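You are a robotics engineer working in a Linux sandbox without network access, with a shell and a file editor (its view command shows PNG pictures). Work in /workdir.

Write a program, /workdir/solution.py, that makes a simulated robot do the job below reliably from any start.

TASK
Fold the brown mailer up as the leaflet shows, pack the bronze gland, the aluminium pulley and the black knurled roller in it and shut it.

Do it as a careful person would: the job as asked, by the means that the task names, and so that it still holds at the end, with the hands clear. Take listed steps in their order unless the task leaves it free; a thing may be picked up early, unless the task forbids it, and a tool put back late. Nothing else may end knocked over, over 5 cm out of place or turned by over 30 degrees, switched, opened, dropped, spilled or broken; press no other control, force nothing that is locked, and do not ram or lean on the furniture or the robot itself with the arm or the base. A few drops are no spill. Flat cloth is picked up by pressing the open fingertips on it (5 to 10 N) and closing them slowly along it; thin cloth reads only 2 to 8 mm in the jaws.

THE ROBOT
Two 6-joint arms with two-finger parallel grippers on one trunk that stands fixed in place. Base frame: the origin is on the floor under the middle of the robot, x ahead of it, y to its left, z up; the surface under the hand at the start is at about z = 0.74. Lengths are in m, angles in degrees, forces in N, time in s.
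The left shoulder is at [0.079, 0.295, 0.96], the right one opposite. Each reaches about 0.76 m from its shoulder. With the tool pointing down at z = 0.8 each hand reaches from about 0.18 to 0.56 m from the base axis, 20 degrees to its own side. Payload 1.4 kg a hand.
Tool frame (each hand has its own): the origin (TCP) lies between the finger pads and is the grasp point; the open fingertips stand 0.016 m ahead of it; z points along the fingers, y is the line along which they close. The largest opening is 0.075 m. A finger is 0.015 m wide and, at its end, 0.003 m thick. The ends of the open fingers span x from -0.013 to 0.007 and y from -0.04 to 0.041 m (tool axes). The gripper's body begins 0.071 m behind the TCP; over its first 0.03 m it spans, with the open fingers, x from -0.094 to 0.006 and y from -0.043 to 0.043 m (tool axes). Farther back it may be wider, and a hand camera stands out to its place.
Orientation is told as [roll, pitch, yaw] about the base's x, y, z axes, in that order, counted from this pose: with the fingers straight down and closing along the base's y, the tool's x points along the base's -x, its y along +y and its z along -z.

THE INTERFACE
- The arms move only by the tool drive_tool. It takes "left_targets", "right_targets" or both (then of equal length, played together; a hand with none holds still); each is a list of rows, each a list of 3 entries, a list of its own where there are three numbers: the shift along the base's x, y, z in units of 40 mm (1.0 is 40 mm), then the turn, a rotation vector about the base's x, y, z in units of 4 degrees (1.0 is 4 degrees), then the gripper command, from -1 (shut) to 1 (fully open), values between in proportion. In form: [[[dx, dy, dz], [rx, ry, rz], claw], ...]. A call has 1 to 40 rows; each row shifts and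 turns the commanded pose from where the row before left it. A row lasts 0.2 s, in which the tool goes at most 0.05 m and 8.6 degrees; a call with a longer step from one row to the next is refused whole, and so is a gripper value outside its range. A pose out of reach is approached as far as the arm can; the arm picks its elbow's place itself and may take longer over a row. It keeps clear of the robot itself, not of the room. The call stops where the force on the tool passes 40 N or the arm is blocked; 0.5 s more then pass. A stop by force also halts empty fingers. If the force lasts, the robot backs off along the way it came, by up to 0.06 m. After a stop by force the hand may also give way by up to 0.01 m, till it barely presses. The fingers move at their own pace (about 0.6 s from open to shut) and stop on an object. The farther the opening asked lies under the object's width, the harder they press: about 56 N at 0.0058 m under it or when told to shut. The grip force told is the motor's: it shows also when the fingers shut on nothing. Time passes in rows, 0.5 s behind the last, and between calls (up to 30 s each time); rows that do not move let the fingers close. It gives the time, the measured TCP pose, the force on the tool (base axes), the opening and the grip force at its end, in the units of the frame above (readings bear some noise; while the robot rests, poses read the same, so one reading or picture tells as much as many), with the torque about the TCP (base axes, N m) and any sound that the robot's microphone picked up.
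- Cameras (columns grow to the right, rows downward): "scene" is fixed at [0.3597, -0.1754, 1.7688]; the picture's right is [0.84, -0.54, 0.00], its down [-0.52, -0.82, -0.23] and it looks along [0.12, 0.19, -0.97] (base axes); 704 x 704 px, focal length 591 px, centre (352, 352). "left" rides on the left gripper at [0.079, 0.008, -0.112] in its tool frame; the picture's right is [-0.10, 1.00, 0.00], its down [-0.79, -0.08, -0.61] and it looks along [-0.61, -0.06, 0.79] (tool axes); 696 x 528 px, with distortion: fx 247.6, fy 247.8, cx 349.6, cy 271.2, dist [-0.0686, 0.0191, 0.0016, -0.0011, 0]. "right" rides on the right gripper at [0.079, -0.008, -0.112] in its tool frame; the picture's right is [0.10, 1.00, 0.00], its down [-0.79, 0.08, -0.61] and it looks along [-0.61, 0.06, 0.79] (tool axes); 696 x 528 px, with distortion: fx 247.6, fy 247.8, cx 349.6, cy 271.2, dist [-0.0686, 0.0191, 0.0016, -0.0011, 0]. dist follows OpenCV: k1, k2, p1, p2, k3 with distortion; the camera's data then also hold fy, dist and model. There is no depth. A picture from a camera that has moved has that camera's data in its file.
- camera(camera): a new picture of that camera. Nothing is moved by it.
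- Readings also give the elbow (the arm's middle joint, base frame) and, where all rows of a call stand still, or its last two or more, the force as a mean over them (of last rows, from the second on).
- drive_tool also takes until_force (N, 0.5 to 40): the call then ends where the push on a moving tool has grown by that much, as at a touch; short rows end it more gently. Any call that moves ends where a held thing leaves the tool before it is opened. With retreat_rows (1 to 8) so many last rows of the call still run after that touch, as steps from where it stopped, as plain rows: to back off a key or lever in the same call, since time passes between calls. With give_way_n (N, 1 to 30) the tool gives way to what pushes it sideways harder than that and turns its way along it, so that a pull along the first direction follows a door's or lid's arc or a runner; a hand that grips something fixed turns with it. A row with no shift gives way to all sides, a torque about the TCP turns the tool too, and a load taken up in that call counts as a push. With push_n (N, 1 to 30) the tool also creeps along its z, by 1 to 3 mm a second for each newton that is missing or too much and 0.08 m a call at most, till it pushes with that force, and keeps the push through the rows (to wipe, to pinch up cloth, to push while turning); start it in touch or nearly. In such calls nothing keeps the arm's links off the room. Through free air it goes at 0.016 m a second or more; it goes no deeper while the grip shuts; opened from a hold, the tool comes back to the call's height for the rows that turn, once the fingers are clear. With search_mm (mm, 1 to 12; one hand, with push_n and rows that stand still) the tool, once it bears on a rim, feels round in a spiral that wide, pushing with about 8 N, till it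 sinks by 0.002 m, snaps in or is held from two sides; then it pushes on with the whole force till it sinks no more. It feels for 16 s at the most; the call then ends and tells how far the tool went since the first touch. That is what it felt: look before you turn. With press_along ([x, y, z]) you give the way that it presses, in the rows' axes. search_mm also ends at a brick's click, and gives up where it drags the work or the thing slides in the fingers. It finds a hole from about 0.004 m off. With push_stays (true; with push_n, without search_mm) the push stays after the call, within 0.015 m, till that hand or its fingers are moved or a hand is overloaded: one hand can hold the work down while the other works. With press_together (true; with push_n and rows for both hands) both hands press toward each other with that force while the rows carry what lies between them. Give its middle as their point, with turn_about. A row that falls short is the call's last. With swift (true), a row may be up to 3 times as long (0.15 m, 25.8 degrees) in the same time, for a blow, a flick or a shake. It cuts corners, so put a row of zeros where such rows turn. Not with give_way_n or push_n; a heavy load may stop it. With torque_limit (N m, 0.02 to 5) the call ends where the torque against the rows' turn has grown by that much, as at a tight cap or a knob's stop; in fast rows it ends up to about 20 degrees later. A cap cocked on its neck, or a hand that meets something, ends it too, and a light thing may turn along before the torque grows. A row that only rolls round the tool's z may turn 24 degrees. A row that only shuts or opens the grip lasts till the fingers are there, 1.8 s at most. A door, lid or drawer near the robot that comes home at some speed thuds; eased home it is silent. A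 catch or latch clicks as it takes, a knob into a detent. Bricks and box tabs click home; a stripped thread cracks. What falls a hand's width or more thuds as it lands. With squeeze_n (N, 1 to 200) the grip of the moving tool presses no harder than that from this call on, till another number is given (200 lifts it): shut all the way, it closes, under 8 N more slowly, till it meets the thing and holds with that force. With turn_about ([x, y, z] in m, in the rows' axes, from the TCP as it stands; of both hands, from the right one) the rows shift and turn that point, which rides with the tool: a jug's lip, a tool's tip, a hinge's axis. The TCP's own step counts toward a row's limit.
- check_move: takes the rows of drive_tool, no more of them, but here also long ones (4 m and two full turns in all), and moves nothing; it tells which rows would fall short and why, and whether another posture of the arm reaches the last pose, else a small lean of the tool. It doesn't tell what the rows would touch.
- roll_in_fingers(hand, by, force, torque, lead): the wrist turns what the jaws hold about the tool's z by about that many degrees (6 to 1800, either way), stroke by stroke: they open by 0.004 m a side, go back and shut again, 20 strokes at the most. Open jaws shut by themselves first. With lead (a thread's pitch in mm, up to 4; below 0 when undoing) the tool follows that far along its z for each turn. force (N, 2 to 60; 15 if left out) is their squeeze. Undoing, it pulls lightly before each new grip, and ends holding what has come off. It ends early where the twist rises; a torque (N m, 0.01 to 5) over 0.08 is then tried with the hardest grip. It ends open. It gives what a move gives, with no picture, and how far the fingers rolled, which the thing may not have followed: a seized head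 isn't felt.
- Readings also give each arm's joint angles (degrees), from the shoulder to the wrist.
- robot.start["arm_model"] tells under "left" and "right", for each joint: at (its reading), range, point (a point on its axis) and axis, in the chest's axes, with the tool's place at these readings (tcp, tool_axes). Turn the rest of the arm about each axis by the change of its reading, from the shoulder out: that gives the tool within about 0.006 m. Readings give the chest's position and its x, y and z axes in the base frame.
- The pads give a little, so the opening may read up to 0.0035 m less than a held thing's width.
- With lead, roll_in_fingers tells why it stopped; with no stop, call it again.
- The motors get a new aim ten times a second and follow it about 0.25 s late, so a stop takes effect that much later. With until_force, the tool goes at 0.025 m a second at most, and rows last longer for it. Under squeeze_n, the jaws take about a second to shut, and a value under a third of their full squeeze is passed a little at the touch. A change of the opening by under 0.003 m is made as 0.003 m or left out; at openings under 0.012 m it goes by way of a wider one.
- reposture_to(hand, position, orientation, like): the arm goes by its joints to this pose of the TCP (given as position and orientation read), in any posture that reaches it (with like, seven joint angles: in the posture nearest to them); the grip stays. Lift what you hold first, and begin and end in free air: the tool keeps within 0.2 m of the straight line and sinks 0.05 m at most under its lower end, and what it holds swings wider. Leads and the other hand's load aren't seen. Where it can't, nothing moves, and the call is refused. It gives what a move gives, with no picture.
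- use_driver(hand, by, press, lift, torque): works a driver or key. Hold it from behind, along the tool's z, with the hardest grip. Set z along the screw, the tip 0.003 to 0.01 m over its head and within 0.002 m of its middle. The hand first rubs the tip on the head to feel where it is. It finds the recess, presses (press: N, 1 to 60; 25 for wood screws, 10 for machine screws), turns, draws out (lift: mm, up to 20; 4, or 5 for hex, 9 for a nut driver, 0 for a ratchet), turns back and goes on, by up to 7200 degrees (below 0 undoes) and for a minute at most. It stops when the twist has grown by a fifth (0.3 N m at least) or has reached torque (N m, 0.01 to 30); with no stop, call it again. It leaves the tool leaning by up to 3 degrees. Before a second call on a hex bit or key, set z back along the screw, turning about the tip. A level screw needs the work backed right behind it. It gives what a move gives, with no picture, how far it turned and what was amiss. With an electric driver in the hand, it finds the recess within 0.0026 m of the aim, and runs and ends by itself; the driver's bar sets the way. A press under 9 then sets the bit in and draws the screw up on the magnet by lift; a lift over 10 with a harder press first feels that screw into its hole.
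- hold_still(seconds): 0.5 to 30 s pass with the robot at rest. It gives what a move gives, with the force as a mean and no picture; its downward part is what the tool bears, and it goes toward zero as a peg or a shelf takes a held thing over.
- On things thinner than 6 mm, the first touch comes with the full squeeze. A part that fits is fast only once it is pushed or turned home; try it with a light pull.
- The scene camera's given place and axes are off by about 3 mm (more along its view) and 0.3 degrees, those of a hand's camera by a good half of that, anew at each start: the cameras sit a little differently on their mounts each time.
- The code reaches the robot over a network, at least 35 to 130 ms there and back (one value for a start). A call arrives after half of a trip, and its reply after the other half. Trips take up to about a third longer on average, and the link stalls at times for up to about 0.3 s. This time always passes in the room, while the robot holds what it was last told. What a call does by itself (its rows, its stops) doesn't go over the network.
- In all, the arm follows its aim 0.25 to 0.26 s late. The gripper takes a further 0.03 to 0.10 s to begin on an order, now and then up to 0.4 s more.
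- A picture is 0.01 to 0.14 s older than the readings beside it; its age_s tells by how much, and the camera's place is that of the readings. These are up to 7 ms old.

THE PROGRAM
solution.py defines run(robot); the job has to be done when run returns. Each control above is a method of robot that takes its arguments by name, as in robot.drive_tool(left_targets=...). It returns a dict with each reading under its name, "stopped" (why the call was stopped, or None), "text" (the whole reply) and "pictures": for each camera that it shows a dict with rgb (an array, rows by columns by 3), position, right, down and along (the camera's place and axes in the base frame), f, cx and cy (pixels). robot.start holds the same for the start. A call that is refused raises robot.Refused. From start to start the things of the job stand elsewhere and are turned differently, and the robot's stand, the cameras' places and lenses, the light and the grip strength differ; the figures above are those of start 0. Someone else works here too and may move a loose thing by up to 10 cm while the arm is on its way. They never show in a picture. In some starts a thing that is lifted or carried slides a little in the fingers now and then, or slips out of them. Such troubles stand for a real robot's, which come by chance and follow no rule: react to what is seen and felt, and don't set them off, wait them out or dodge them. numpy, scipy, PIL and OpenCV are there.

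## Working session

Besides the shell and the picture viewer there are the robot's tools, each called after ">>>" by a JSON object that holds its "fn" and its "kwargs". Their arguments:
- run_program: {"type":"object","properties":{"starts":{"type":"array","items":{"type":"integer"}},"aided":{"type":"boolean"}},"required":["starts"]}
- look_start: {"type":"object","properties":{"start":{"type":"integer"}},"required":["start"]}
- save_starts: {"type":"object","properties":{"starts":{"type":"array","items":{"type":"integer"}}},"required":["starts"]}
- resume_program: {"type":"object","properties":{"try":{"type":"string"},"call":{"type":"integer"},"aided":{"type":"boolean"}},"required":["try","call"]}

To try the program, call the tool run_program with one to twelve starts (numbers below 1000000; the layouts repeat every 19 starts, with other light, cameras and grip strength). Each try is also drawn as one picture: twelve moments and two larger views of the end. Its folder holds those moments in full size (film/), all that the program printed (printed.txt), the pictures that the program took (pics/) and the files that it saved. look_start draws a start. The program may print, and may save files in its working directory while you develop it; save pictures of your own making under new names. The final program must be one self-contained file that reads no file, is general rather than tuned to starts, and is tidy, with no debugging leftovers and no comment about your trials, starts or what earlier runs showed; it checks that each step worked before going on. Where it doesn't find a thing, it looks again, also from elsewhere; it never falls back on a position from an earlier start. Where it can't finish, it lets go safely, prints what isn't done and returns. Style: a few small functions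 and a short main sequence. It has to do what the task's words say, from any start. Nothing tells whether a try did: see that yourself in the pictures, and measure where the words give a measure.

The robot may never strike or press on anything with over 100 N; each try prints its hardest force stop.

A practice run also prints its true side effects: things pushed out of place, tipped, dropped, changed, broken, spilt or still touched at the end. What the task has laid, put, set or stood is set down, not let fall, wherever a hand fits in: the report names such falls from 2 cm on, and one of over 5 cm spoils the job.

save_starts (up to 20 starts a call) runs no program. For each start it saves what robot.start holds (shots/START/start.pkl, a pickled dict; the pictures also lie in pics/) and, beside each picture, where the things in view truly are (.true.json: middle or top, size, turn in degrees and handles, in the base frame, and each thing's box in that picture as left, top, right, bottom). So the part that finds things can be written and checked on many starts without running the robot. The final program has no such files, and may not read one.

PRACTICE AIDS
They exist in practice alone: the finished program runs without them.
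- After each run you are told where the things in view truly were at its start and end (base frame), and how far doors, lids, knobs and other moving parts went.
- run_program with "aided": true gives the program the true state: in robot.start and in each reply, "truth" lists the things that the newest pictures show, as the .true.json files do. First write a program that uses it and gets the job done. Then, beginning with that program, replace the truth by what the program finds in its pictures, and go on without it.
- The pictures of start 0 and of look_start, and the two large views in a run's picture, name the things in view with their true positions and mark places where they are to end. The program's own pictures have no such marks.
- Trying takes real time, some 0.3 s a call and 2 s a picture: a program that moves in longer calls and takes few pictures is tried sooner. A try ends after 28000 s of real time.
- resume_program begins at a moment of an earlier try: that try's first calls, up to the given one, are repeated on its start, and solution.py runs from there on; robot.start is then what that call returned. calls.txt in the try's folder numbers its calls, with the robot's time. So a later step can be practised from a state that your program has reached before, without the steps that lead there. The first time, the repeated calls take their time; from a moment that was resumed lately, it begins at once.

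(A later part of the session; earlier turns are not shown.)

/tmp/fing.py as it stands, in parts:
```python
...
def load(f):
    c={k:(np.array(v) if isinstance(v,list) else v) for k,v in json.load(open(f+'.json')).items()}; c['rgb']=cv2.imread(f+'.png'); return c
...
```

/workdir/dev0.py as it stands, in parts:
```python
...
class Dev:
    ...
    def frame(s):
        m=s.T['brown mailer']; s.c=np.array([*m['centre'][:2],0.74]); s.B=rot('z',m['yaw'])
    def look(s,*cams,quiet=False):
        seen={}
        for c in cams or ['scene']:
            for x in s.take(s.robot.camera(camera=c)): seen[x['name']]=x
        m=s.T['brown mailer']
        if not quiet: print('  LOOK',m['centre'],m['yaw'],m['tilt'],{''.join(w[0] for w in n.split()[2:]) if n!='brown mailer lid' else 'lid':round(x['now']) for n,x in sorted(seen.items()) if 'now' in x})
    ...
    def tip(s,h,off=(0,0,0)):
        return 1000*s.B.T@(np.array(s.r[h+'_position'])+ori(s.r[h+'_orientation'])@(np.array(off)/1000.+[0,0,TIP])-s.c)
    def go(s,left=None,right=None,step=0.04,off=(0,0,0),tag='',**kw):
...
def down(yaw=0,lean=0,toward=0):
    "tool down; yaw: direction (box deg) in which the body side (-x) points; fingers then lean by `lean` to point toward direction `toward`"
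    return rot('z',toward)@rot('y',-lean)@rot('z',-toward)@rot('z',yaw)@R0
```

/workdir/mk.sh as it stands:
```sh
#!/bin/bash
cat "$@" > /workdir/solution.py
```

```bash
cd /workdir; cat > e.py <<'E'
def run(robot):
    d=Dev(robot)
    Rr=down(135); Rl=down(90,55,0)
    sg=-np.sign(Rl[2,1]); off=(0,38.5*sg,0); print(Rl,off)
    d.go(right=[([40,0,120],Rr,-1),([40,0,30],Rr)])
    d.go(left=[([-260,0,120],Rl,1),([-255,0,30],Rl)],off=off)
    d.go(right=[([40,0,-22],Rr)],step=0.005)
    for z in [10,4,0,-4,-8,-12]: d.go(left=[([-255,0,z],Rl)],step=0.005,off=off,tag='z%d'%z)
    for x in [-230,-220,-210,-200]:
        d.go(left=[([x,0,-10],Rl)],step=0.003,tag='x%d'%x,off=off)
        d.look('left')
    for x,z in [(-205,10),(-200,25),(-190,40),(-170,45),(-150,45)]:
        d.go(left=[([x,0,z],Rl)],step=0.005,tag='%d %d'%(x,z),off=off)
        d.look('left')
    d.go(left=[([-250,0,40],Rl)],off=off)
    d.look('scene','left')
E
./mk.sh dev0.py e.py
cat > mont.py <<'E'
import sys,glob,os
from PIL import Image,ImageDraw
run=sys.argv[1]
if run=='last': run=sorted(glob.glob('/workdir/runs/*'))[-1]
elif not os.path.isdir(run): run=sorted(glob.glob(f'/workdir/runs/{run}*'))[-1]
pat=sys.argv[2] if len(sys.argv)>2 else ''
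sl=eval('slice('+sys.argv[3]+')') if len(sys.argv)>3 else slice(None)
cols=int(sys.argv[4]) if len(sys.argv)>4 else 3
w=int(sys.argv[5]) if len(sys.argv)>5 else 520
F=[f for f in sorted(glob.glob(run+'/pics/*.png'),key=lambda f:(int(os.path.basename(f).split('_')[0]),f)) if any(p in os.path.basename(f) for p in pat.split(',')) and '/000_' not in f][sl]
ims=[Image.open(f) for f in F]; ims=[i.resize((w,int(i.height*w/i.width)),Image.LANCZOS) for i in ims]
h=max(i.height for i in ims)
W=Image.new('RGB',(cols*w,h*((len(F)+cols-1)//cols)))
for k,(f,i) in enumerate(zip(F,ims)):
    ImageDraw.Draw(i).text((3,3),os.path.basename(f),fill=(255,255,0)); W.paste(i,((k%cols)*w,(k//cols)*h))
W.save('/workdir/v/a.png'); print(run,len(F))
E
```

```text
(no output)
```

>>> {"fn": "run_program", "kwargs": {"starts": [16], "aided": true}}

```text
start 16: the program ran to its end; ended at 29 s after 30 calls; force stops 0; side effects: parts mailer is still touched; picture: runs/005_start16/film.png
truly, at the start (base frame, m): brown mailer middle [0.313, 0.054, 0.741], turned -97.0 degrees; bronze gland middle [0.54, 0.201, 0.748], turned 119.0 degrees; brown mailer inside top [0.317, 0.054, 0.743], turned -97.0 degrees; aluminium pulley middle [0.314, 0.379, 0.748], turned 23.0 degrees; black knurled roller middle [0.449, -0.222, 0.748], turned 167.0 degrees; brown mailer left wall top middle [0.334, 0.221, 0.741], turned to 0.0 degrees (shut 90.0, open 0.0); brown mailer left outer wall middle [0.329, 0.184, 0.741], turned to -0.0 degrees (shut 90.0, open 0.0); brown mailer left inner wall middle [0.338, 0.256, 0.741], turned to 0.0 degrees (shut 90.0, open 0.0); brown mailer left back ear middle [0.413, 0.161, 0.741], turned to 0.0 degrees (shut 90.0, open 0.0); brown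 mailer left front ear middle [0.243, 0.183, 0.741], turned to -0.0 degrees (shut 90.0, open 0.0); brown mailer right outer wall middle [0.297, -0.076, 0.741], turned to -0.0 degrees (shut 90.0, open 0.0); brown mailer right front ear middle [0.213, -0.053, 0.741], turned to -0.0 degrees (shut 90.0, open 0.0); brown mailer right wall top middle [0.292, -0.113, 0.741], turned to 0.0 degrees (shut 90.0, open 0.0); brown mailer front wall middle [0.227, 0.065, 0.741], turned to 0.0 degrees (shut 90.0, open 0.0); brown mailer right inner wall middle [0.288, -0.148, 0.741], turned to 0.0 degrees (shut 90.0, open 0.0); brown mailer right back ear middle [0.383, -0.075, 0.741], turned to 0.0 degrees (shut 90.0, open 0.0)
truly, at the end (base frame, m): brown mailer middle [0.31, 0.027, 0.741], turned -96.0 degrees; bronze gland middle [0.54, 0.201, 0.748], turned 119.0 degrees; brown mailer inside top [0.314, 0.027, 0.743], turned -96.0 degrees; aluminium pulley middle [0.314, 0.379, 0.748], turned 23.0 degrees; black knurled roller middle [0.449, -0.222, 0.748], turned 167.0 degrees; brown mailer back wall middle [0.397, 0.018, 0.742], turned to 0.0 degrees (shut 90.0, open 0.0); brown mailer front wall middle [0.224, 0.035, 0.742], turned to 0.0 degrees (shut 90.0, open 0.0); brown mailer left inner wall middle [0.33, 0.23, 0.742], turned to -0.0 degrees (shut 90.0, open 0.0); brown mailer right outer wall middle [0.297, -0.104, 0.742], turned to 0.0 degrees (shut 90.0, open 0.0); brown mailer left wall top middle [0.327, 0.194, 0.742], turned to 0.0 degrees (shut 90.0, open 0.0); brown mailer right back ear middle [0.384, -0.1, 0.742], turned to 0.0 degrees (shut 90.0, open 0.0); brown mailer right front ear middle [0.213, -0.083, 0.742], turned to 0.0 degrees (shut 90.0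, open 0.0); brown mailer left outer wall middle [0.323, 0.158, 0.742], turned to 0.0 degrees (shut 90.0, open 0.0); brown mailer right wall top middle [0.294, -0.14, 0.742], turned to -0.0 degrees (shut 90.0, open 0.0); brown mailer left back ear middle [0.407, 0.137, 0.742], turned to 0.0 degrees (shut 90.0, open 0.0); brown mailer left front ear middle [0.237, 0.154, 0.742], turned to 0.0 degrees (shut 90.0, open 0.0)
truly, parts that move: brown mailer left wall top turns from 90 (shut) to 0 (open) degrees: 0 at the start, 0 to 0.1 on the way, 0 at the end; brown mailer left outer wall turns from 90 (shut) to 0 (open) degrees: -0 at the start, -0 to -0 on the way, 0 at the end; brown mailer left inner wall turns from 90 (shut) to 0 (open) degrees: 0 at the start, 0 to 0.1 on the way, -0 at the end; brown mailer left back ear turns from 90 (shut) to 0 (open) degrees: 0 at the start, 0 to 0 on the way, 0 at the end; brown mailer left front ear turns from 90 (shut) to 0 (open) degrees: -0 at the start, -0 to -0 on the way, 0 at the end; brown mailer right outer wall turns from 90 (shut) to 0 (open) degrees: -0 at the start, -0 to -0 on the way, 0 at the end; brown mailer right front ear turns from 90 (shut) to 0 (open) degrees: -0 at the start, -0 to -0 on the way, 0 at the end; brown mailer right wall top turns from 90 (shut) to 0 (open) degrees: 0 at the start, 0 to 0 on the way, -0 at the end
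1  1.8 34.2] F[-0.6 -0.1  1.4] o0
 t=5 l [-257.3    1.    32.6] F[ 0.1 -1.6  0.4] o75
 t=8 r [38.6  1.   2.8] F[ 3.4 -0.6 10.8] o0
z10 t=9 l [-256.2    0.7   11.5] F[-0.5  0.5  0.7] o75
z4 t=10 l [-256.1   -0.1    5.8] F[-0.5 -0.3  0.7] o75
z0 t=11 l [-256.    -0.6    4.2] F[-1.6 -1.1  2.5] o75
z-4 t=12 l [-256.    -0.6    3.9] F[0.2 0.2 3.8] o75
z-8 t=12 l [-256.1   -0.7    3.7] F[-1.2 -0.8  5.2] o75
z-12 t=13 l [-256.    -0.7    3.5] F[-1.1 -0.6  6.9] o75
x-230 t=16 l [-242.7    3.2    3.8] F[-6.4  0.6  7.5] o75
  LOOK [0.313, 0.054, 0.741] -97.0 0 {'bw': 0, 'fw': 0, 'lbe': 0, 'lfe': 0, 'liw': 0, 'low': 0, 'lwt': 0, 'rbe': 0, 'rfe': 0, 'row': 0, 'rwt': 0}
x-220 t=17 l [-230.     3.6    4. ] F[-5.4  0.1  7.3] o75
  LOOK [0.312, 0.048, 0.741] -97.0 0 {'bw': 0, 'fw': 0, 'lbe': 0, 'lfe': 0, 'liw': 0, 'low': 0, 'lwt': 0, 'rbe': 0, 'rfe': 0, 'row': 0, 'rwt': 0}
x-210 t=19 l [-218.     0.1    4. ] F[-6.1  0.6  8.3] o75
  LOOK [0.311, 0.037, 0.741] -96.0 0 {'bw': 0, 'fw': 0, 'lbe': 0, 'lfe': 0, 'liw': 0, 'low': 0, 'lwt': 0, 'rbe': 0, 'rfe': 0, 'row': 0, 'rwt': 0}
x-200 t=20 l [-208.1    1.1    4.2] F[-6.3  0.3  8.4] o75
  LOOK [0.31, 0.027, 0.741] -96.0 0 {'bw': 0, 'fw': 0, 'lbe': 0, 'lfe': 0, 'liw': 0, 'low': 0, 'lwt': 0, 'rbe': 0, 'rfe': 0, 'row': 0, 'rwt': 0}
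-205 10 t=22 l [-207.9    1.2    7.1] F[-1.8  0.3  0.6] o75
  LOOK [0.31, 0.027, 0.741] -96.0 0 {'bw': 0, 'fw': 0, 'lbe': 0, 'lfe': 0, 'liw': 0, 'low': 0, 'lwt': 0, 'rbe': 0, 'rfe': 0, 'row': 0, 'rwt': 0}
-200 25 t=23 l [-202.1    1.2   22.1] F[-0.9  1.8 -1.4] o75
  LOOK [0.31, 0.027, 0.741] -96.0 0 {'bw': 0, 'fw': 0, 'lbe': 0, 'lfe': 0, 'liw': 0, 'low': 0, 'lwt': 0, 'rbe': 0, 'rfe': 0, 'row': 0, 'rwt': 0}
-190 40 t=25 l [-191.2    0.9   37.1] F[-0.4  1.4 -0.8] o75
  LOOK [0.31, 0.027, 0.741] -96.0 0 {'bw': 0, 'fw': 0, 'lbe': 0, 'lfe': 0, 'liw': 0, 'low': 0, 'lwt': 0, 'rbe': 0, 'rfe': 0, 'row': 0, 'rwt': 0}
-170 45 t=26 l [-170.9   -0.2   43.8] F[-0.3  0.6 -0.4] o75
  LOOK [0.31, 0.027, 0.741] -96.0 0 {'bw': 0, 'fw': 0, 'lbe': 0, 'lfe': 0, 'liw': 0, 'low': 0, 'lwt': 0, 'rbe': 0, 'rfe': 0, 'row': 0, 'rwt': 0}
-150 45 t=28 l [-151.2   -0.2   43.7] F[-1.6  1.2 -1.1] o75
  LOOK [0.31, 0.027, 0.741] -96.0 0 {'bw': 0, 'fw': 0, 'lbe': 0, 'lfe': 0, 'liw': 0, 'low': 0, 'lwt': 0, 'rbe': 0, 'rfe': 0, 'row': 0, 'rwt': 0}
 t=29 l [-248.2    0.3   41.2] F[ 1.6 -0.5  0.8] o75
  LOOK [0.31, 0.027, 0.741] -96.0 0 {'bw': 0, 'fw': 0, 'lbe': 0, 'lfe': 0, 'liw': 0, 'low': 0, 'lwt': 0, 'rbe': 0, 'rfe': 0, 'row': 0, 'rwt': 0}
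```

```bash
cd /workdir; python3 mont.py last left 0,3 3 696
```

```text
/workdir/runs/005_start16 3
```

View /workdir/v/a.png

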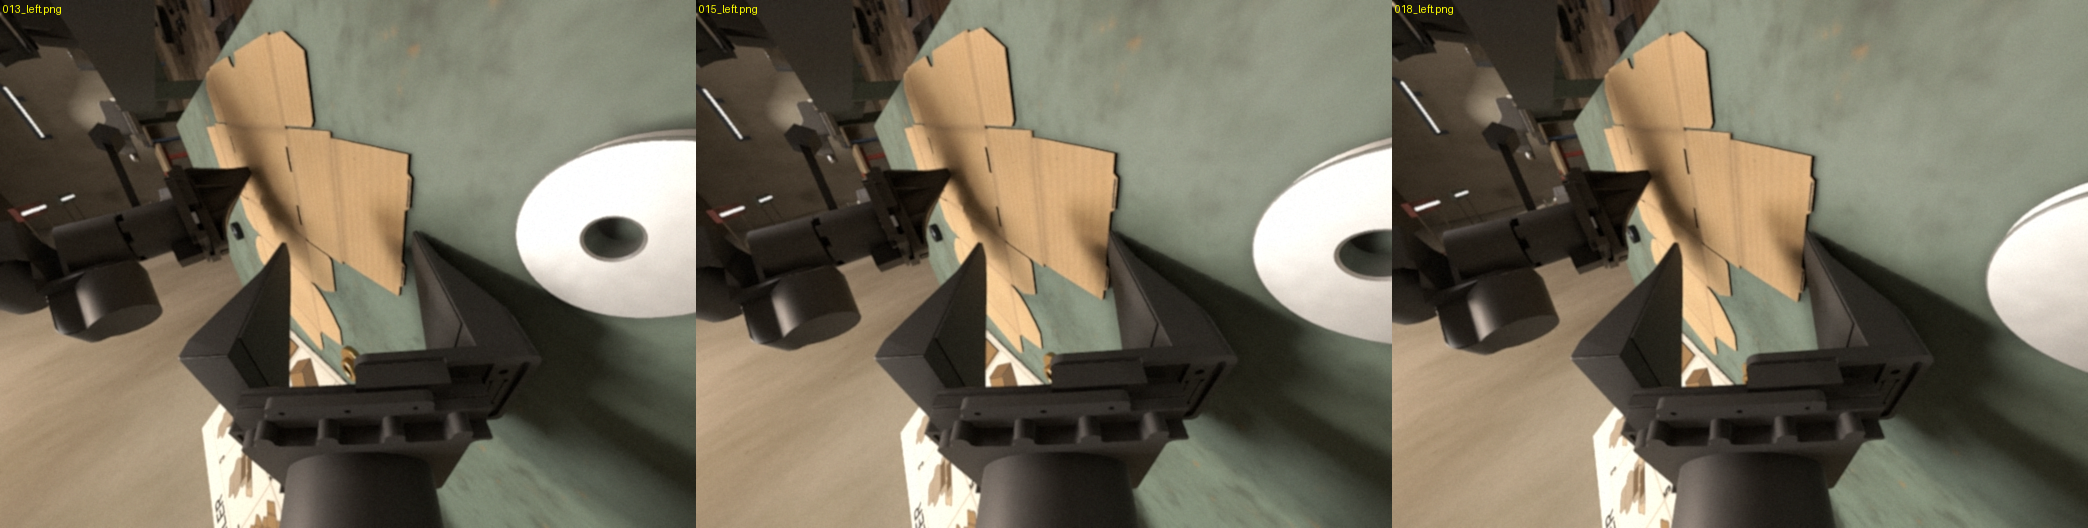

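```bash
cd /workdir; sed -i 's/o{s.r\[h+._opening.\]\*1000:.0f}" for h in P\]/o{s.r[h+"_opening"]*1000:.0f}" for h in ("left","right")]/' dev0.py; python3 - <<'E'
import re
s=open('/workdir/dev0.py').read()
s=s.replace('''*[f"{h[0]} {s.tip(h,off)} F{s.B.T@s.r[h+'_ft_force']} o{s.r[h+"_opening"]*1000:.0f}" for h in ("left","right")]''','''*[f"{h[0]} {s.tip(h,off if h in P else (0,0,0))} F{s.B.T@s.r[h+'_ft_force']} o{s.r[h+'_opening']*1000:.0f}" for h in ("left","right")]''')
open('/workdir/dev0.py','w').write(s)
E
grep -n "_opening" dev0.py; cat > e.py <<'E'
def run(robot):
    d=Dev(robot)
    Rr=down(135); Rl=down(90,55,0)
    sg=-np.sign(Rl[2,1]); off=(0,38.5*sg,0)
    d.go(right=[([40,0,120],Rr,-1),([40,0,30],Rr)])
    d.go(left=[([-260,0,120],Rl,1),([-245,0,30],Rl)],off=off)
    d.go(right=[([40,0,2],Rr)],step=0.005)
    d.go(right=[([40,0,2],Rr)]*10,push_n=20,push_stays=True)
    d.go(left=[([-245,0,-3],Rl)],step=0.005,off=off)
    for x in [-230,-220,-210,-200]:
        d.go(left=[([x,0,-3],Rl)],step=0.003,tag='x%d'%x,off=off)
    d.look('left')
    for x,z in [(-200,10),(-200,25),(-190,40),(-170,45),(-150,45)]:
        d.go(left=[([x,0,z],Rl)],step=0.005,tag='%d %d'%(x,z),off=off)
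        d.look('left')
    d.go(left=[([-250,0,40],Rl)],off=off)
    d.look('left')
E
./mk.sh dev0.py e.py
```

```text
12:        for h in('left','right'): s.sync(h); s.grip[h]=1 if s.r[h+'_opening']>0.06 else -1
54:        print(tag,'t=%.0f'%s.r['time'],*[f"{h[0]} {s.tip(h,off if h in P else (0,0,0))} F{s.B.T@s.r[h+'_ft_force']} o{s.r[h+'_opening']*1000:.0f}" for h in ("left","right")],*[e[:200] for e in ex])
```

>>> {"fn": "run_program", "kwargs": {"starts": [16], "aided": true}}

```text
start 16: the program ran to its end; ended at 26 s after 22 calls; force stops 0; side effects: parts mailer is still touched; picture: runs/006_start16/film.png
truly, at the start (base frame, m): brown mailer middle [0.313, 0.054, 0.741], turned -97.0 degrees; bronze gland middle [0.54, 0.201, 0.748], turned 119.0 degrees; brown mailer inside top [0.317, 0.054, 0.743], turned -97.0 degrees; aluminium pulley middle [0.314, 0.379, 0.748], turned 23.0 degrees; black knurled roller middle [0.449, -0.222, 0.748], turned 167.0 degrees; brown mailer left wall top middle [0.334, 0.221, 0.741], turned to 0.0 degrees (shut 90.0, open 0.0); brown mailer left outer wall middle [0.329, 0.184, 0.741], turned to -0.0 degrees (shut 90.0, open 0.0); brown mailer left inner wall middle [0.338, 0.256, 0.741], turned to 0.0 degrees (shut 90.0, open 0.0); brown mailer left back ear middle [0.413, 0.161, 0.741], turned to 0.0 degrees (shut 90.0, open 0.0); brown mailer left front ear middle [0.243, 0.183, 0.741], turned to -0.0 degrees (shut 90.0, open 0.0); brown mailer right outer wall middle [0.297, -0.076, 0.741], turned to -0.0 degrees (shut 90.0, open 0.0); brown mailer right front ear middle [0.213, -0.053, 0.741], turned to -0.0 degrees (shut 90.0, open 0.0); brown mailer right wall top middle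 [0.292, -0.113, 0.741], turned to 0.0 degrees (shut 90.0, open 0.0); brown mailer front wall middle [0.227, 0.065, 0.741], turned to 0.0 degrees (shut 90.0, open 0.0); brown mailer right inner wall middle [0.288, -0.148, 0.741], turned to 0.0 degrees (shut 90.0, open 0.0); brown mailer right back ear middle [0.383, -0.075, 0.741], turned to 0.0 degrees (shut 90.0, open 0.0)
truly, at the end (base frame, m): brown mailer middle [0.313, 0.045, 0.741], turned -97.0 degrees; bronze gland middle [0.54, 0.201, 0.748], turned 119.0 degrees; brown mailer inside top [0.317, 0.045, 0.743], turned -97.0 degrees; aluminium pulley middle [0.314, 0.379, 0.748], turned 23.0 degrees; black knurled roller middle [0.449, -0.222, 0.748], turned 167.0 degrees; brown mailer left inner wall middle [0.339, 0.247, 0.742], turned to -0.0 degrees (shut 90.0, open 0.0); brown mailer back wall middle [0.4, 0.034, 0.742], turned to 0.0 degrees (shut 90.0, open 0.0); brown mailer front wall middle [0.227, 0.056, 0.742], turned to 0.0 degrees (shut 90.0, open 0.0); brown mailer right outer wall middle [0.297, -0.085, 0.742], turned to 0.1 degrees (shut 90.0, open 0.0); brown mailer left wall top middle [0.334, 0.212, 0.742], turned to 0.0 degrees (shut 90.0, open 0.0); brown mailer right back ear middle [0.383, -0.083, 0.742], turned to 0.0 degrees (shut 90.0, open 0.0); brown mailer right front ear middle [0.213, -0.062, 0.742], turned to 0.0 degrees (shut 90.0, open 0.0); brown mailer left outer wall middle [0.33, 0.176, 0.742], turned to 0.0 degrees (shut 90.0, open 0.0); brown mailer right wall top middle [0.292, -0.121, 0.742], turned to -0.0 degrees (shut 90.0, open 0.0); brown mailer left front ear middle [0.243, 0.174, 0.742], turned to 0.0 degrees (shut 90.0, open 0.0); brown mailer right inner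 wall middle [0.287, -0.157, 0.742], turned to -0.0 degrees (shut 90.0, open 0.0)
truly, parts that move: brown mailer left wall top turns from 90 (shut) to 0 (open) degrees: 0 at the start, 0 to 0.2 on the way, 0 at the end; brown mailer left outer wall turns from 90 (shut) to 0 (open) degrees: -0 at the start, -0 to 0.1 on the way, 0 at the end; brown mailer left inner wall turns from 90 (shut) to 0 (open) degrees: 0 at the start, 0 to 0.1 on the way, -0 at the end; brown mailer left back ear turns from 90 (shut) to 0 (open) degrees: 0 at the start, 0 to 0 on the way, 0 at the end; brown mailer left front ear turns from 90 (shut) to 0 (open) degrees: -0 at the start, -0 to -0 on the way, 0 at the end; brown mailer right outer wall turns from 90 (shut) to 0 (open) degrees: -0 at the start, -0 to 0.1 on the way, 0.1 at the end; brown mailer right front ear turns from 90 (shut) to 0 (open) degrees: -0 at the start, -0 to -0 on the way, 0 at the end; brown mailer right wall top turns from 90 (shut) to 0 (open) degrees: 0 at the start, 0 to 0 on the way, -0 at the end
 t=2 l [-160.4    0.2  194.8] F[-0.1 -0.4 -0.2] o75 r [39.1  1.8 34.2] F[-0.6 -0.1  1.4] o0
 t=5 l [-247.3    1.7   32.4] F[-1.  -1.   0.2] o75 r [39.3  0.7 32.7] F[-0.1 -1.4  0. ] o0
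 t=7 l [-225.     1.4   63.8] F[-0.8 -0.7  0.2] o75 r [38.7  0.6  4.8] F[0.3 0.2 0.3] o0
 t=9 l [-224.9    1.5   63.7] F[-0.7 -0.8  1.3] o75 r [38.7  1.   2.3] F[ 2.5 -2.2 16.4] o0
 t=11 l [-246.7   -0.6    3.6] F[-0.6 -1.3  4.7] o75 r [38.7  1.   2. ] F[ 2.7 -1.2 18.4] o0
x-230 t=13 l [-239.     1.4    4.5] F[-4.4  1.2  4.8] o75 r [38.7  0.8  1.8] F[ 4.1 -2.3 19. ] o0
x-220 t=14 l [-235.5    5.9    4.3] F[-6.6 -0.3  6.9] o75 r [38.8  0.9  1.8] F[ 3.1 -0.6 19.4] o0
x-210 t=16 l [-233.4    9.6    4.3] F[-11.    1.2   9.4] o75 r [39.2  1.   1.8] F[ 3.8 -0.8 20. ] o0
x-200 t=17 l [-225.3   10.5    4.3] F[-10.4   0.5   9.1] o75 r [41.   1.9  2. ] F[ 1.9 -2.  19.5] o0
  LOOK [0.313, 0.045, 0.741] -97.0 0 {'bw': 0, 'fw': 0, 'lbe': 0, 'lfe': 0, 'liw': 0, 'low': 0, 'lwt': 0, 'rbe': 0, 'rfe': 0, 'row': 0, 'rwt': 0}
-200 10 t=18 l [-225.3    8.7    4.7] F[-9.   1.2  3.2] o75 r [41.   1.9  2. ] F[ 3.1 -1.7 19.6] o0
  LOOK [0.313, 0.045, 0.741] -97.0 0 {'bw': 0, 'fw': 0, 'lbe': 0, 'lfe': 0, 'liw': 0, 'low': 0, 'lwt': 0, 'rbe': 0, 'rfe': 0, 'row': 0, 'rwt': 0}
-200 25 t=20 l [-202.3   -0.8   19.6] F[ 1.4 -0.6  0.1] o75 r [40.9  1.7  2. ] F[ 2.8 -1.2 19.9] o0
  LOOK [0.313, 0.045, 0.741] -97.0 0 {'bw': 0, 'fw': 0, 'lbe': 0, 'lfe': 0, 'liw': 0, 'low': 0, 'lwt': 0, 'rbe': 0, 'rfe': 0, 'row': 0, 'rwt': 0}
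-190 40 t=21 l [-191.7    0.3   36.9] F[-0.2  1.1 -1.1] o75 r [40.9  1.8  2. ] F[ 2.6 -0.8 21.2] o0
  LOOK [0.313, 0.045, 0.741] -97.0 0 {'bw': 0, 'fw': 0, 'lbe': 0, 'lfe': 0, 'liw': 0, 'low': 0, 'lwt': 0, 'rbe': 0, 'rfe': 0, 'row': 0, 'rwt': 0}
-170 45 t=23 l [-170.6   -1.    43.2] F[-1.4  1.3  0.1] o75 r [40.9  1.8  2. ] F[ 3.2 -0.7 20.2] o0
  LOOK [0.313, 0.045, 0.741] -97.0 0 {'bw': 0, 'fw': 0, 'lbe': 0, 'lfe': 0, 'liw': 0, 'low': 0, 'lwt': 0, 'rbe': 0, 'rfe': 0, 'row': 0, 'rwt': 0}
-150 45 t=24 l [-150.9   -0.5   43.2] F[-0.5 -0.2 -0.1] o75 r [40.9  1.8  2. ] F[ 3.5 -0.3 20.5] o0
  LOOK [0.313, 0.045, 0.741] -97.0 0 {'bw': 0, 'fw': 0, 'lbe': 0, 'lfe': 0, 'liw': 0, 'low': 0, 'lwt': 0, 'rbe': 0, 'rfe': 0, 'row': 0, 'rwt': 0}
 t=26 l [-246.5    0.3   40.8] F[ 1.8 -1.5  1. ] o75 r [40.9  1.7  2. ] F[ 2.8 -0.4 19.9] o0
  LOOK [0.313, 0.045, 0.741] -97.0 0 {'bw': 0, 'fw': 0, 'lfe': 0, 'liw': 0, 'low': 0, 'lwt': 0, 'rbe': 0, 'rfe': 0, 'riw': 0, 'row': 0, 'rwt': 0}
```

```bash
cd /workdir; cat > e.py <<'E'
def arc(hx,y,r,a0,a1,sg,Rf,n=None):
    return [([sg*(hx+r*np.cos(np.radians(a))),y,r*np.sin(np.radians(a))],Rf(a)) for a in np.arange(a0,a1+0.1,10)]
def run(robot):
    d=Dev(robot)
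    Rr=down(180)
    d.go(right=[([60,0,120],Rr,-1),([60,0,2],Rr)],step=0.02)
    d.go(right=[([60,0,2],Rr)]*10,push_n=20,push_stays=True)
    for name,y,hx,L,Rf in [('lbe y-tilt',80,95,50,lambda a:down(90,25+a*0.3,0)),('wing straight',182,87,57,lambda a:down(180,0+a*0.3,0)),('lfe y-tilt10',-80,95,50,lambda a:down(90,10+a*0.3,0))]:
        print(name)
        R=Rf(0)
        d.go(left=[([-hx-L-15,y,120],R,-1),([-hx-L-15,y,10],R)])
        d.go(left=[([-hx-L-15,y,-4],R),([-hx-L+18,y,-4],R)],step=0.004)
        d.go(left=arc(hx,y,L-18,0,40,-1,Rf),step=0.004); d.look('left','scene')
        d.go(left=arc(hx,y,L-18,50,90,-1,Rf),step=0.004); d.look('left','scene')
        d.go(left=[([-hx-40,y,60],Rf(90)),([-hx-60,y,120],Rf(0))],step=0.01); d.look('left','scene')
E
./mk.sh dev0.py e.py
```

```text
(no output)
```

>>> {"fn": "run_program", "kwargs": {"starts": [16], "aided": true}}

```text
start 16: the program ran to its end; ended at 51 s after 35 calls; force stops 0; side effects: parts mailer is still touched; picture: runs/007_start16/film.png
truly, at the start (base frame, m): brown mailer middle [0.313, 0.054, 0.741], turned -97.0 degrees; bronze gland middle [0.54, 0.201, 0.748], turned 119.0 degrees; brown mailer inside top [0.317, 0.054, 0.743], turned -97.0 degrees; aluminium pulley middle [0.314, 0.379, 0.748], turned 23.0 degrees; black knurled roller middle [0.449, -0.222, 0.748], turned 167.0 degrees; brown mailer left wall top middle [0.334, 0.221, 0.741], turned to 0.0 degrees (shut 90.0, open 0.0); brown mailer left outer wall middle [0.329, 0.184, 0.741], turned to -0.0 degrees (shut 90.0, open 0.0); brown mailer left inner wall middle [0.338, 0.256, 0.741], turned to 0.0 degrees (shut 90.0, open 0.0); brown mailer left back ear middle [0.413, 0.161, 0.741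], turned to 0.0 degrees (shut 90.0, open 0.0); brown mailer left front ear middle [0.243, 0.183, 0.741], turned to -0.0 degrees (shut 90.0, open 0.0); brown mailer right outer wall middle [0.297, -0.076, 0.741], turned to -0.0 degrees (shut 90.0, open 0.0); brown mailer right front ear middle [0.213, -0.053, 0.741], turned to -0.0 degrees (shut 90.0, open 0.0); brown mailer right wall top middle [0.292, -0.113, 0.741], turned to 0.0 degrees (shut 90.0, open 0.0); brown mailer front wall middle [0.227, 0.065, 0.741], turned to 0.0 degrees (shut 90.0, open 0.0); brown mailer right inner wall middle [0.288, -0.148, 0.741], turned to 0.0 degrees (shut 90.0, open 0.0); brown mailer right back ear middle [0.383, -0.075, 0.741], turned to 0.0 degrees (shut 90.0, open 0.0)
truly, at the end (base frame, m): brown mailer middle [0.313, 0.054, 0.741], turned -97.0 degrees; bronze gland middle [0.54, 0.198, 0.748], turned 122.0 degrees; brown mailer inside top [0.317, 0.054, 0.743], turned -97.0 degrees; aluminium pulley middle [0.314, 0.379, 0.748], turned 23.0 degrees; black knurled roller middle [0.449, -0.222, 0.748], turned 167.0 degrees; brown mailer right outer wall middle [0.297, -0.076, 0.741], turned to 0.0 degrees (shut 90.0, open 0.0); brown mailer right front ear middle [0.213, -0.053, 0.741], turned to 0.0 degrees (shut 90.0, open 0.0); brown mailer right back ear middle [0.383, -0.074, 0.741], turned to 0.0 degrees (shut 90.0, open 0.0); brown mailer front wall middle [0.227, 0.065, 0.741], turned to 0.0 degrees (shut 90.0, open 0.0); brown mailer back wall middle [0.4, 0.043, 0.741], turned to 0.0 degrees (shut 90.0, open 0.0); brown mailer right wall top middle [0.292, -0.113, 0.741], turned to -0.0 degrees (shut 90.0, open 0.0); brown mailer left front ear middle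 [0.243, 0.183, 0.742], turned to -0.0 degrees (shut 90.0, open 0.0); brown mailer right inner wall middle [0.288, -0.148, 0.741], turned to -0.0 degrees (shut 90.0, open 0.0); brown mailer left wall top middle [0.334, 0.221, 0.741], turned to -0.0 degrees (shut 90.0, open 0.0); brown mailer left inner wall middle [0.338, 0.256, 0.741], turned to 0.0 degrees (shut 90.0, open 0.0); brown mailer left outer wall middle [0.329, 0.185, 0.741], turned to -0.0 degrees (shut 90.0, open 0.0)
truly, parts that move: brown mailer left wall top turns from 90 (shut) to 0 (open) degrees: 0 at the start, 0 to 0 on the way, -0 at the end; brown mailer left outer wall turns from 90 (shut) to 0 (open) degrees: -0 at the start, -0 to -0 on the way, -0 at the end; brown mailer left inner wall turns from 90 (shut) to 0 (open) degrees: 0 at the start, 0 to 0 on the way, 0 at the end; brown mailer left back ear turns from 90 (shut) to 0 (open) degrees: 0 at the start, 0 to 1.1 on the way, 1.1 at the end; brown mailer left front ear turns from 90 (shut) to 0 (open) degrees: -0 at the start, -0 to -0 on the way, -0 at the end; brown mailer right outer wall turns from 90 (shut) to 0 (open) degrees: -0 at the start, -0 to -0 on the way, 0 at the end; brown mailer right front ear turns from 90 (shut) to 0 (open) degrees: -0 at the start, -0 to -0 on the way, 0 at the end; brown mailer right wall top turns from 90 (shut) to 0 (open) degrees: 0 at the start, 0 to 0 on the way, -0 at the end
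w': 0, 'lwt': 0, 'rbe': 0, 'rfe': 0, 'row': 0, 'rwt': 0}
 t=17 l [-94.7  80.1  33.7] F[ 1.9 -2.7 -0.2] o0 r [59.8  1.1  1.9] F[ 1.6 -2.3 20.3] o0
  LOOK [0.313, 0.054, 0.741] -97.0 0 {'bw': 0, 'fw': 0, 'lbe': 1, 'liw': 0, 'llw': 0, 'low': 0, 'lwt': 0, 'rbe': 0, 'rfe': 0, 'row': 0, 'rwt': 0}
 t=20 l [-156.9   79.8  116.7] F[-1.2  1.4 -1.5] o0 r [59.8  1.1  1.9] F[ 1.4 -1.6 20.9] o0
  LOOK [0.313, 0.054, 0.741] -97.0 0 {'bw': 0, 'fw': 0, 'lbe': 1, 'liw': 0, 'low': 0, 'lwt': 0, 'rbe': 0, 'rfe': 0, 'riw': 0, 'row': 0, 'rwt': 0}
wing straight
 t=24 l [-159.8  184.    13.6] F[-0.4 -1.4  0.5] o0 r [59.9  1.1  1.9] F[ 1.  -2.1 19. ] o0
 t=27 l [-130.4  185.9    4.8] F[-1.3 -2.1  3.5] o0 r [59.8  1.3  1.7] F[ 1.5 -2.7 21.1] o0
 t=30 l [-117.4  181.7   20.5] F[-1.   1.1 -0.1] o0 r [59.8  1.2  1.8] F[ 1.7 -3.2 20.6] o0
  LOOK [0.313, 0.054, 0.741] -97.0 0 {'bw': 0, 'fw': 0, 'lbe': 1, 'llw': 0, 'lid': 0, 'rbe': 0, 'rfe': 0, 'riw': 0, 'row': 0, 'rwt': 0, 'tf': 0}
 t=32 l [-86.7 183.8  41.4] F[0.7 0.4 0.4] o0 r [59.9  1.2  1.8] F[ 1.4 -2.2 20.8] o0
  LOOK [0.313, 0.054, 0.741] -97.0 0 {'bw': 0, 'fw': 0, 'lbe': 1, 'llw': 0, 'lid': 0, 'rbe': 0, 'rfe': 0, 'riw': 0, 'rlw': 0, 'row': 0, 'rwt': 0, 'tf': 0}
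 t=36 l [-146.7  181.2  114.7] F[-0.9 -3.8 -0.9] o0 r [59.9  1.2  1.8] F[ 1.1 -2.  20.9] o0
  LOOK [0.313, 0.054, 0.741] -97.0 0 {'bw': 0, 'fw': 0, 'lbe': 1, 'llw': 0, 'lid': 0, 'rbe': 0, 'rfe': 0, 'riw': 0, 'rlw': 0, 'row': 0, 'rwt': 0}
lfe y-tilt10
 t=40 l [-161.2  -77.6   10. ] F[-0.4  0.2  1.1] o0 r [59.9  1.2  1.8] F[ 1.6 -2.5 19.5] o0
 t=42 l [-159.   -78.4    0.1] F[-6.   0.9 10.4] o0 r [59.8  1.3  1.8] F[ 2.3 -3.2 21.4] o0 left hand out of reach, approached as far as the arm can: row 10 (row 10: the arm would meet the robot's body; short by 0.004 m and 0.0 degrees)
 t=45 l [-135.5  -79.7   18.8] F[ 0.3  0.5 -0.3] o0 r [59.8  1.3  1.8] F[ 1.6 -3.  21.1] o0
  LOOK [0.313, 0.054, 0.741] -97.0 0 {'bw': 0, 'fw': 0, 'lfe': 0, 'liw': 0, 'low': 0, 'lwt': 0, 'rbe': 0, 'rfe': 0, 'riw': 0, 'row': 0, 'rwt': 0}
 t=48 l [-111.7  -80.2   31.7] F[ 0.2  0.6 -0.2] o0 r [59.8  1.3  1.8] F[ 2.  -2.2 20.3] o0
  LOOK [0.313, 0.054, 0.741] -97.0 0 {'bw': 0, 'fw': 0, 'lfe': 0, 'liw': 0, 'low': 0, 'lwt': 0, 'rbe': 0, 'rfe': 0, 'riw': 0, 'row': 0, 'rwt': 0}
 t=51 l [-172.1  -81.   117.4] F[-0.1 -1.  -0.3] o0 r [59.8  1.3  1.8] F[ 1.1 -1.6 21. ] o0
  LOOK [0.313, 0.054, 0.741] -97.0 0 {'bw': 0, 'fw': 0, 'lfe': 0, 'liw': 0, 'low': 0, 'lwt': 0, 'rbe': 0, 'rfe': 0, 'riw': 0, 'row': 0, 'rwt': 0}
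```

```bash
cd /workdir; head -9 runs/007_start16/printed.txt | cut -c1-150; python3 mont.py last left None 3 560
```

```text
 t=4 l [-160.4    0.2  194.7] F[-0.1 -0.3 -0.2] o75 r [59.7  0.2  5.6] F[ 0.  -0.3  1.1] o0
 t=7 l [-160.4    0.2  194.7] F[-0.4  0.2 -0.3] o75 r [59.6  0.7  2.2] F[ 1.7 -2.5 18.1] o0
lbe y-tilt
 t=9 l [-160.7   81.1   12.8] F[ 0.8 -2.3  0.9] o0 r [59.5  0.5  1.9] F[ 1.7 -2.1 20.6] o0
 t=12 l [-142.8   85.2    2.9] F[-3.8  0.8  4.6] o0 r [59.8  1.   1.9] F[ 1.3 -2.5 20.5] o0
 t=14 l [-122.1   80.4   21.1] F[-0.4 -1.   0.6] o0 r [59.8  1.   1.9] F[ 1.8 -2.3 20.5] o0
  LOOK [0.313, 0.054, 0.741] -97.0 0 {'bw': 0, 'fw': 0, 'lbe': 1, 'liw': 0, 'llw': 0, 'low': 0, 'lwt': 0, 'rbe': 0, 'rfe': 0, 'row': 0, 'rwt': 0}
 t=17 l [-94.7  80.1  33.7] F[ 1.9 -2.7 -0.2] o0 r [59.8  1.1  1.9] F[ 1.6 -2.3 20.3] o0
  LOOK [0.313, 0.054, 0.741] -97.0 0 {'bw': 0, 'fw': 0, 'lbe': 1, 'liw': 0, 'llw': 0, 'low': 0, 'lwt': 0, 'rbe': 0, 'rfe': 0, 'row': 0, 'rwt': 0}
/workdir/runs/007_start16 9
```

View /workdir/v/a.png

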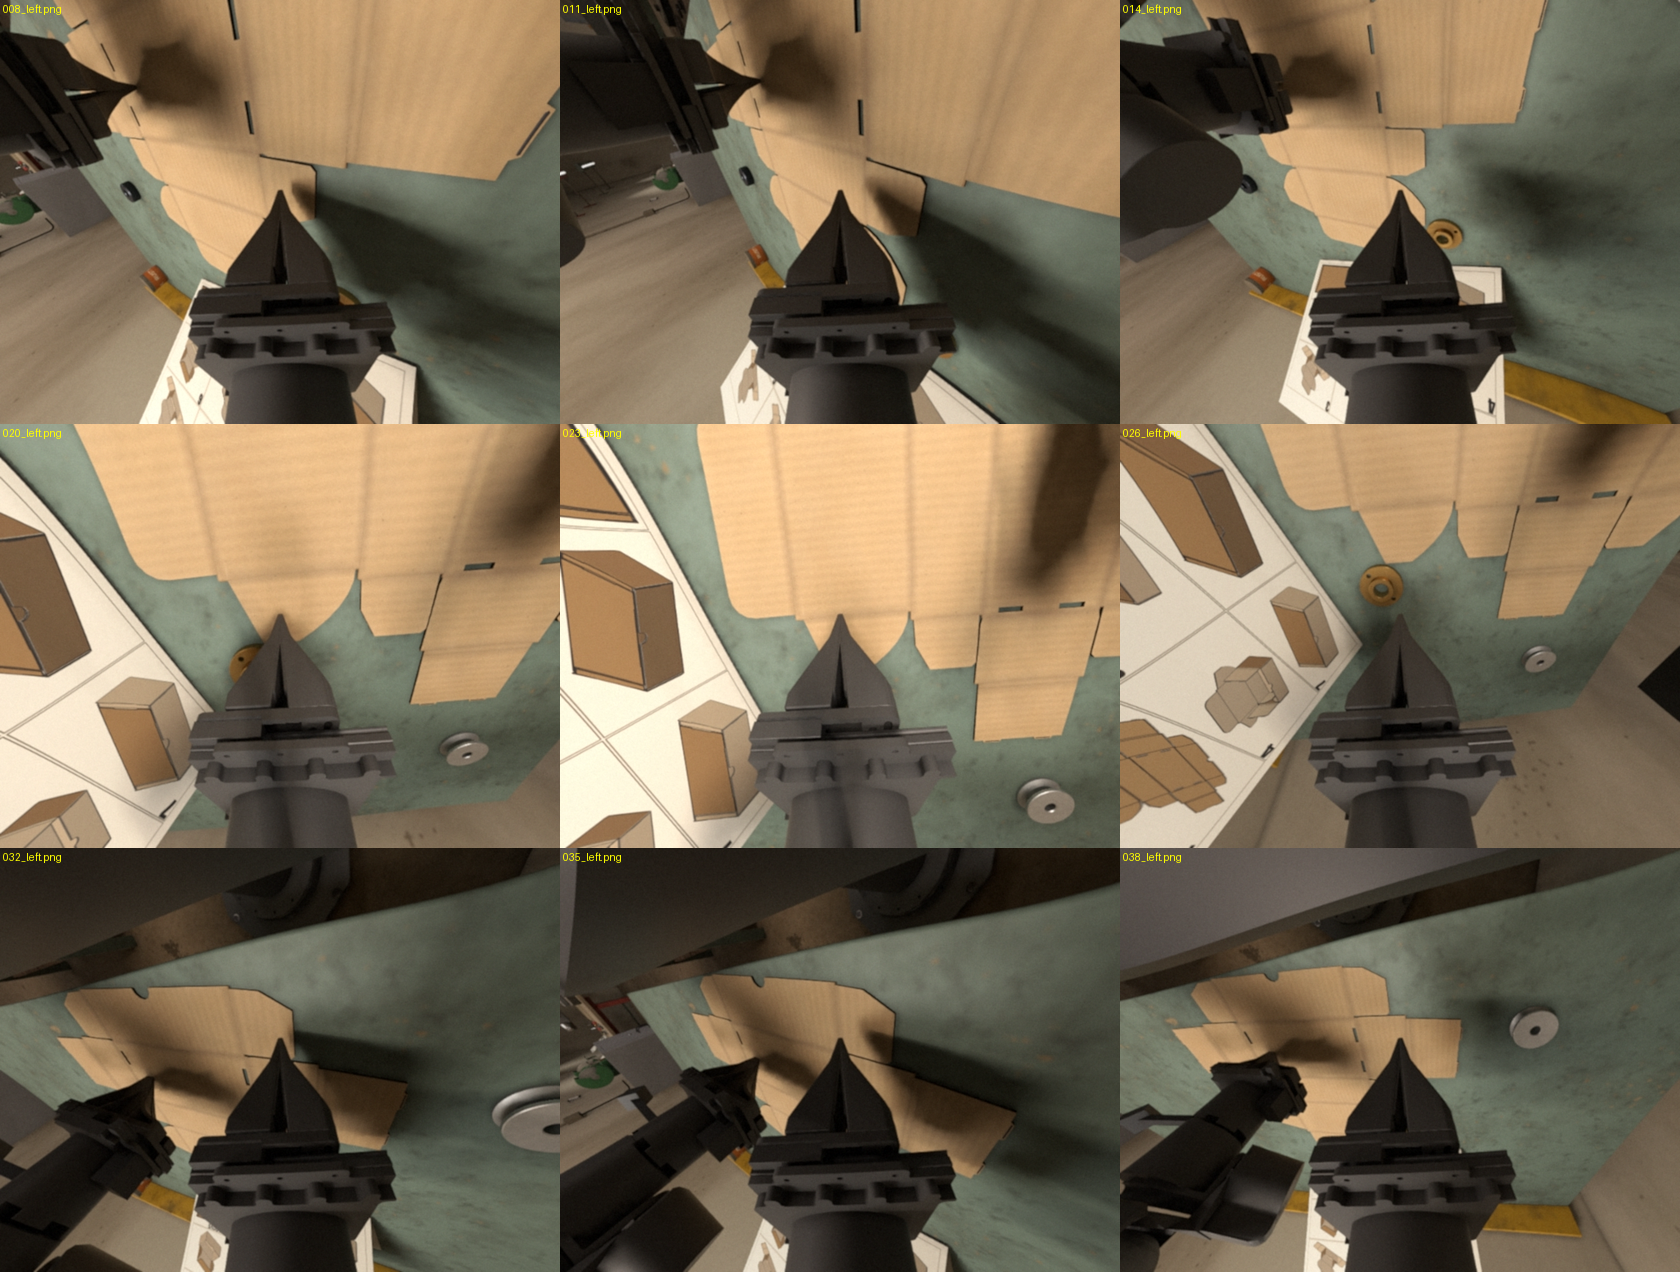

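```bash
cd /workdir; cat > geo.py <<'E'
import cv2
import numpy as np
from scipy import ndimage
from scipy.spatial.transform import Rotation

# Lengths are in mm and angles in degrees. Mailer frame: origin on the table under the middle of
# its floor, X along its length, Y toward the lid, Z up.
TABLE_Z = 740.0
CARD = 3.0
TOOL_DOWN = np.diag([-1.0, 1.0, -1.0])
TIP = 16.0


def turn(axis, degrees):
    axis = np.eye(3)["xyz".index(axis)] if isinstance(axis, str) else np.asarray(axis, float)
    return Rotation.from_rotvec(axis * degrees, degrees=True).as_matrix()


def pose(position=(0, 0, 0), axes=np.eye(3)):
    matrix = np.eye(4)
    matrix[:3, :3], matrix[:3, 3] = axes, position
    return matrix


def place(matrix, points):
    return np.asarray(points, float) @ matrix[:3, :3].T + matrix[:3, 3]


def about(point, axes):
    return pose(np.asarray(point, float) - axes @ np.asarray(point, float), axes)


def mirrored(half):
    return half + [(-x, y) for x, y in half[::-1]]


def die_cut():
    """Panels by name: (parent, point on the crease, axis of the crease, outline when flat)."""
    panels = {
        "floor": (None, None, None, mirrored([(98.3, -54), (98.3, 54)])),
        "front": ("floor", (0, -54), (-1, 0), mirrored([(95, -120), (95, -54)])),
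        "back": ("floor", (0, 54), (1, 0), mirrored([(95, 54), (95, 120)])),
        "lid": ("back", (0, 120), (1, 0), mirrored([(87, 120), (87, 224.5)])),
        "flap": ("lid", (0, 224.5), (1, 0), mirrored([(82.5, 224.5), (82.5, 264), (80, 274), (73, 281), (63, 284)])),
    }
    ear = [(95, 57), (141, 57), (145, 61), (145, 102), (121, 116), (95, 118)]
    sides = {
        "outer": ("floor", [(98.3, -55), (164.3, -55), (164.3, 55), (98.3, 55)]),
        "top": ("outer", [(164.3, -51), (171, -51), (171, 51), (164.3, 51)]),
        "inner": ("top", [(171, -51), (235.5, -48.3), (235.5, 48.3), (171, 51)]),
        "back ear": ("back", ear),
        "front ear": ("front", [(x, -y) for x, y in ear[::-1]]),
        "wing": ("lid", [(87, 122), (99, 124), (110, 129), (122, 138), (133, 151), (144, 167), (144, 198), (87, 218)]),
    }
    for side, sign in (("left", -1), ("right", 1)):
        for name, (parent, outline) in sides.items():
            parent = f"{side} {parent}" if parent in sides else parent
            corners = [(sign * x, y) for x, y in outline][::sign]
            panels[f"{side} {name}"] = (parent, (sign * outline[0][0], 0), (0, -sign), corners)
    return panels


PANELS = die_cut()


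def panel_poses(folds):
    """Where each panel's flat coordinates lie in the mailer frame, for the given crease angles."""
    poses = {}
    for name, (parent, point, axis, _) in PANELS.items():
        if parent is None:
            poses[name] = pose((0, 0, CARD / 2))
        else:
            poses[name] = poses[parent] @ about((*point, 0), turn((*axis, 0), folds.get(name, 0.0)))
    return poses


class View:
    """A picture with its lens and the camera's pose in the base frame."""

    def __init__(self, picture):
        self.rgb = picture["rgb"]
        self.focal = np.array([picture["f"], picture.get("fy", picture["f"])])
        self.centre = np.array([picture["cx"], picture["cy"]]) - 0.5
        self.dist = np.array(picture.get("dist", np.zeros(5)), float)
        axes = Rotation.from_matrix(np.array([picture[k] for k in ("right", "down", "along")]).T).as_matrix()
        self.pose = pose(1000 * np.array(picture["position"]), axes)

    def pixels(self, points):
        """Pixels of points given in the camera's own frame."""
        depth = np.maximum(points[..., 2], 1.0)
        x, y = (np.clip(points[..., i] / depth, -2, 2) for i in (0, 1))
        k1, k2, p1, p2, _ = self.dist
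        r = x * x + y * y
        gain = 1 + k1 * r + k2 * r * r
        bent = x * gain + 2 * p1 * x * y + p2 * (r + 2 * x * x), y * gain + p1 * (r + 2 * y * y) + 2 * p2 * x * y
        return np.stack(bent, -1) * self.focal + self.centre

    def project(self, points):
        return self.pixels(place(np.linalg.inv(self.pose), points))
E
cat > off.py <<'E'
import json,glob,os,pickle,cv2,numpy as np
np.set_printoptions(precision=1,suppress=True,linewidth=200)
def loadpic(f):
    f=f[:-4] if f.endswith('.png') else f
    c={k:(np.array(v) if isinstance(v,list) else v) for k,v in json.load(open(f+'.json')).items()}; c['rgb']=cv2.imread(f+'.png')[...,::-1].copy(); return c
def rundir(r): return sorted(glob.glob('/workdir/runs/*'))[-1] if r=='last' else sorted(glob.glob(f'/workdir/runs/{r}*'))[-1]
def truth(s):
    T={}
    for c in ['scene','left','right']:
        for t in json.load(open(f'/workdir/shots/{s}/pics/000_{c}.true.json'))['things']: T[t['name']]=t
    return T
def truepose(T):
    from geo import PANELS,pose,turn
    A=[[0,0]];B=[T['brown mailer']['centre'][:2]]
    C={'front ear':(118.8,-85.7),'back ear':(118.8,85.7),'outer wall':(131.4,0),'wall top':(167.8,0),'inner wall':(203.5,0),'lid wing':(111.2,172.5)}
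    for n,t in T.items():
        w=n.split()[2:]
        if w and w[0] in('left','right'): x,y=C[' '.join(w[1:])]; A.append([x if w[0]=='right' else -x,y]); B.append(t['centre'][:2])
    A=np.array(A,float);B=1000*np.array(B); a=A-A.mean(0); b=B-B.mean(0)
    yaw=np.degrees(np.arctan2((a[:,0]*b[:,1]-a[:,1]*b[:,0]).sum(),(a*b).sum())); R=turn('z',yaw)
    return pose([*(B.mean(0)-R[:2,:2]@A.mean(0)),740],R)
E
cat > /tmp/t.py <<'E'
import sys; sys.path.insert(0,'/workdir')
from geo import *; from off import *
M=truepose(truth(16)); out=[]
for f in ['007_start16/pics/014_left','007_start16/pics/023_left','007_start16/pics/035_left','002_start16/pics/006_right','007_start16/pics/000_right','007_start16/pics/000_left']:
    v=View(loadpic('/workdir/runs/'+f)); im=v.rgb.copy()
    for n,P in panel_poses({}).items():
        o=np.array(PANELS[n][3],float); o=np.concatenate([np.linspace(a,b,10) for a,b in zip(o,np.roll(o,-1,0))])
        cv2.polylines(im,[np.round(v.project(place(M@P,np.c_[o,0*o[:,0]+1.5]))*16).astype(np.int32)],True,(255,0,0),1,cv2.LINE_AA,4)
    out.append(im)
cv2.imwrite('/workdir/v/a.png',np.vstack([np.hstack(out[:3]),np.hstack(out[3:])])[...,::-1])
E
python3 /tmp/t.py
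```

```text
(no output)
```

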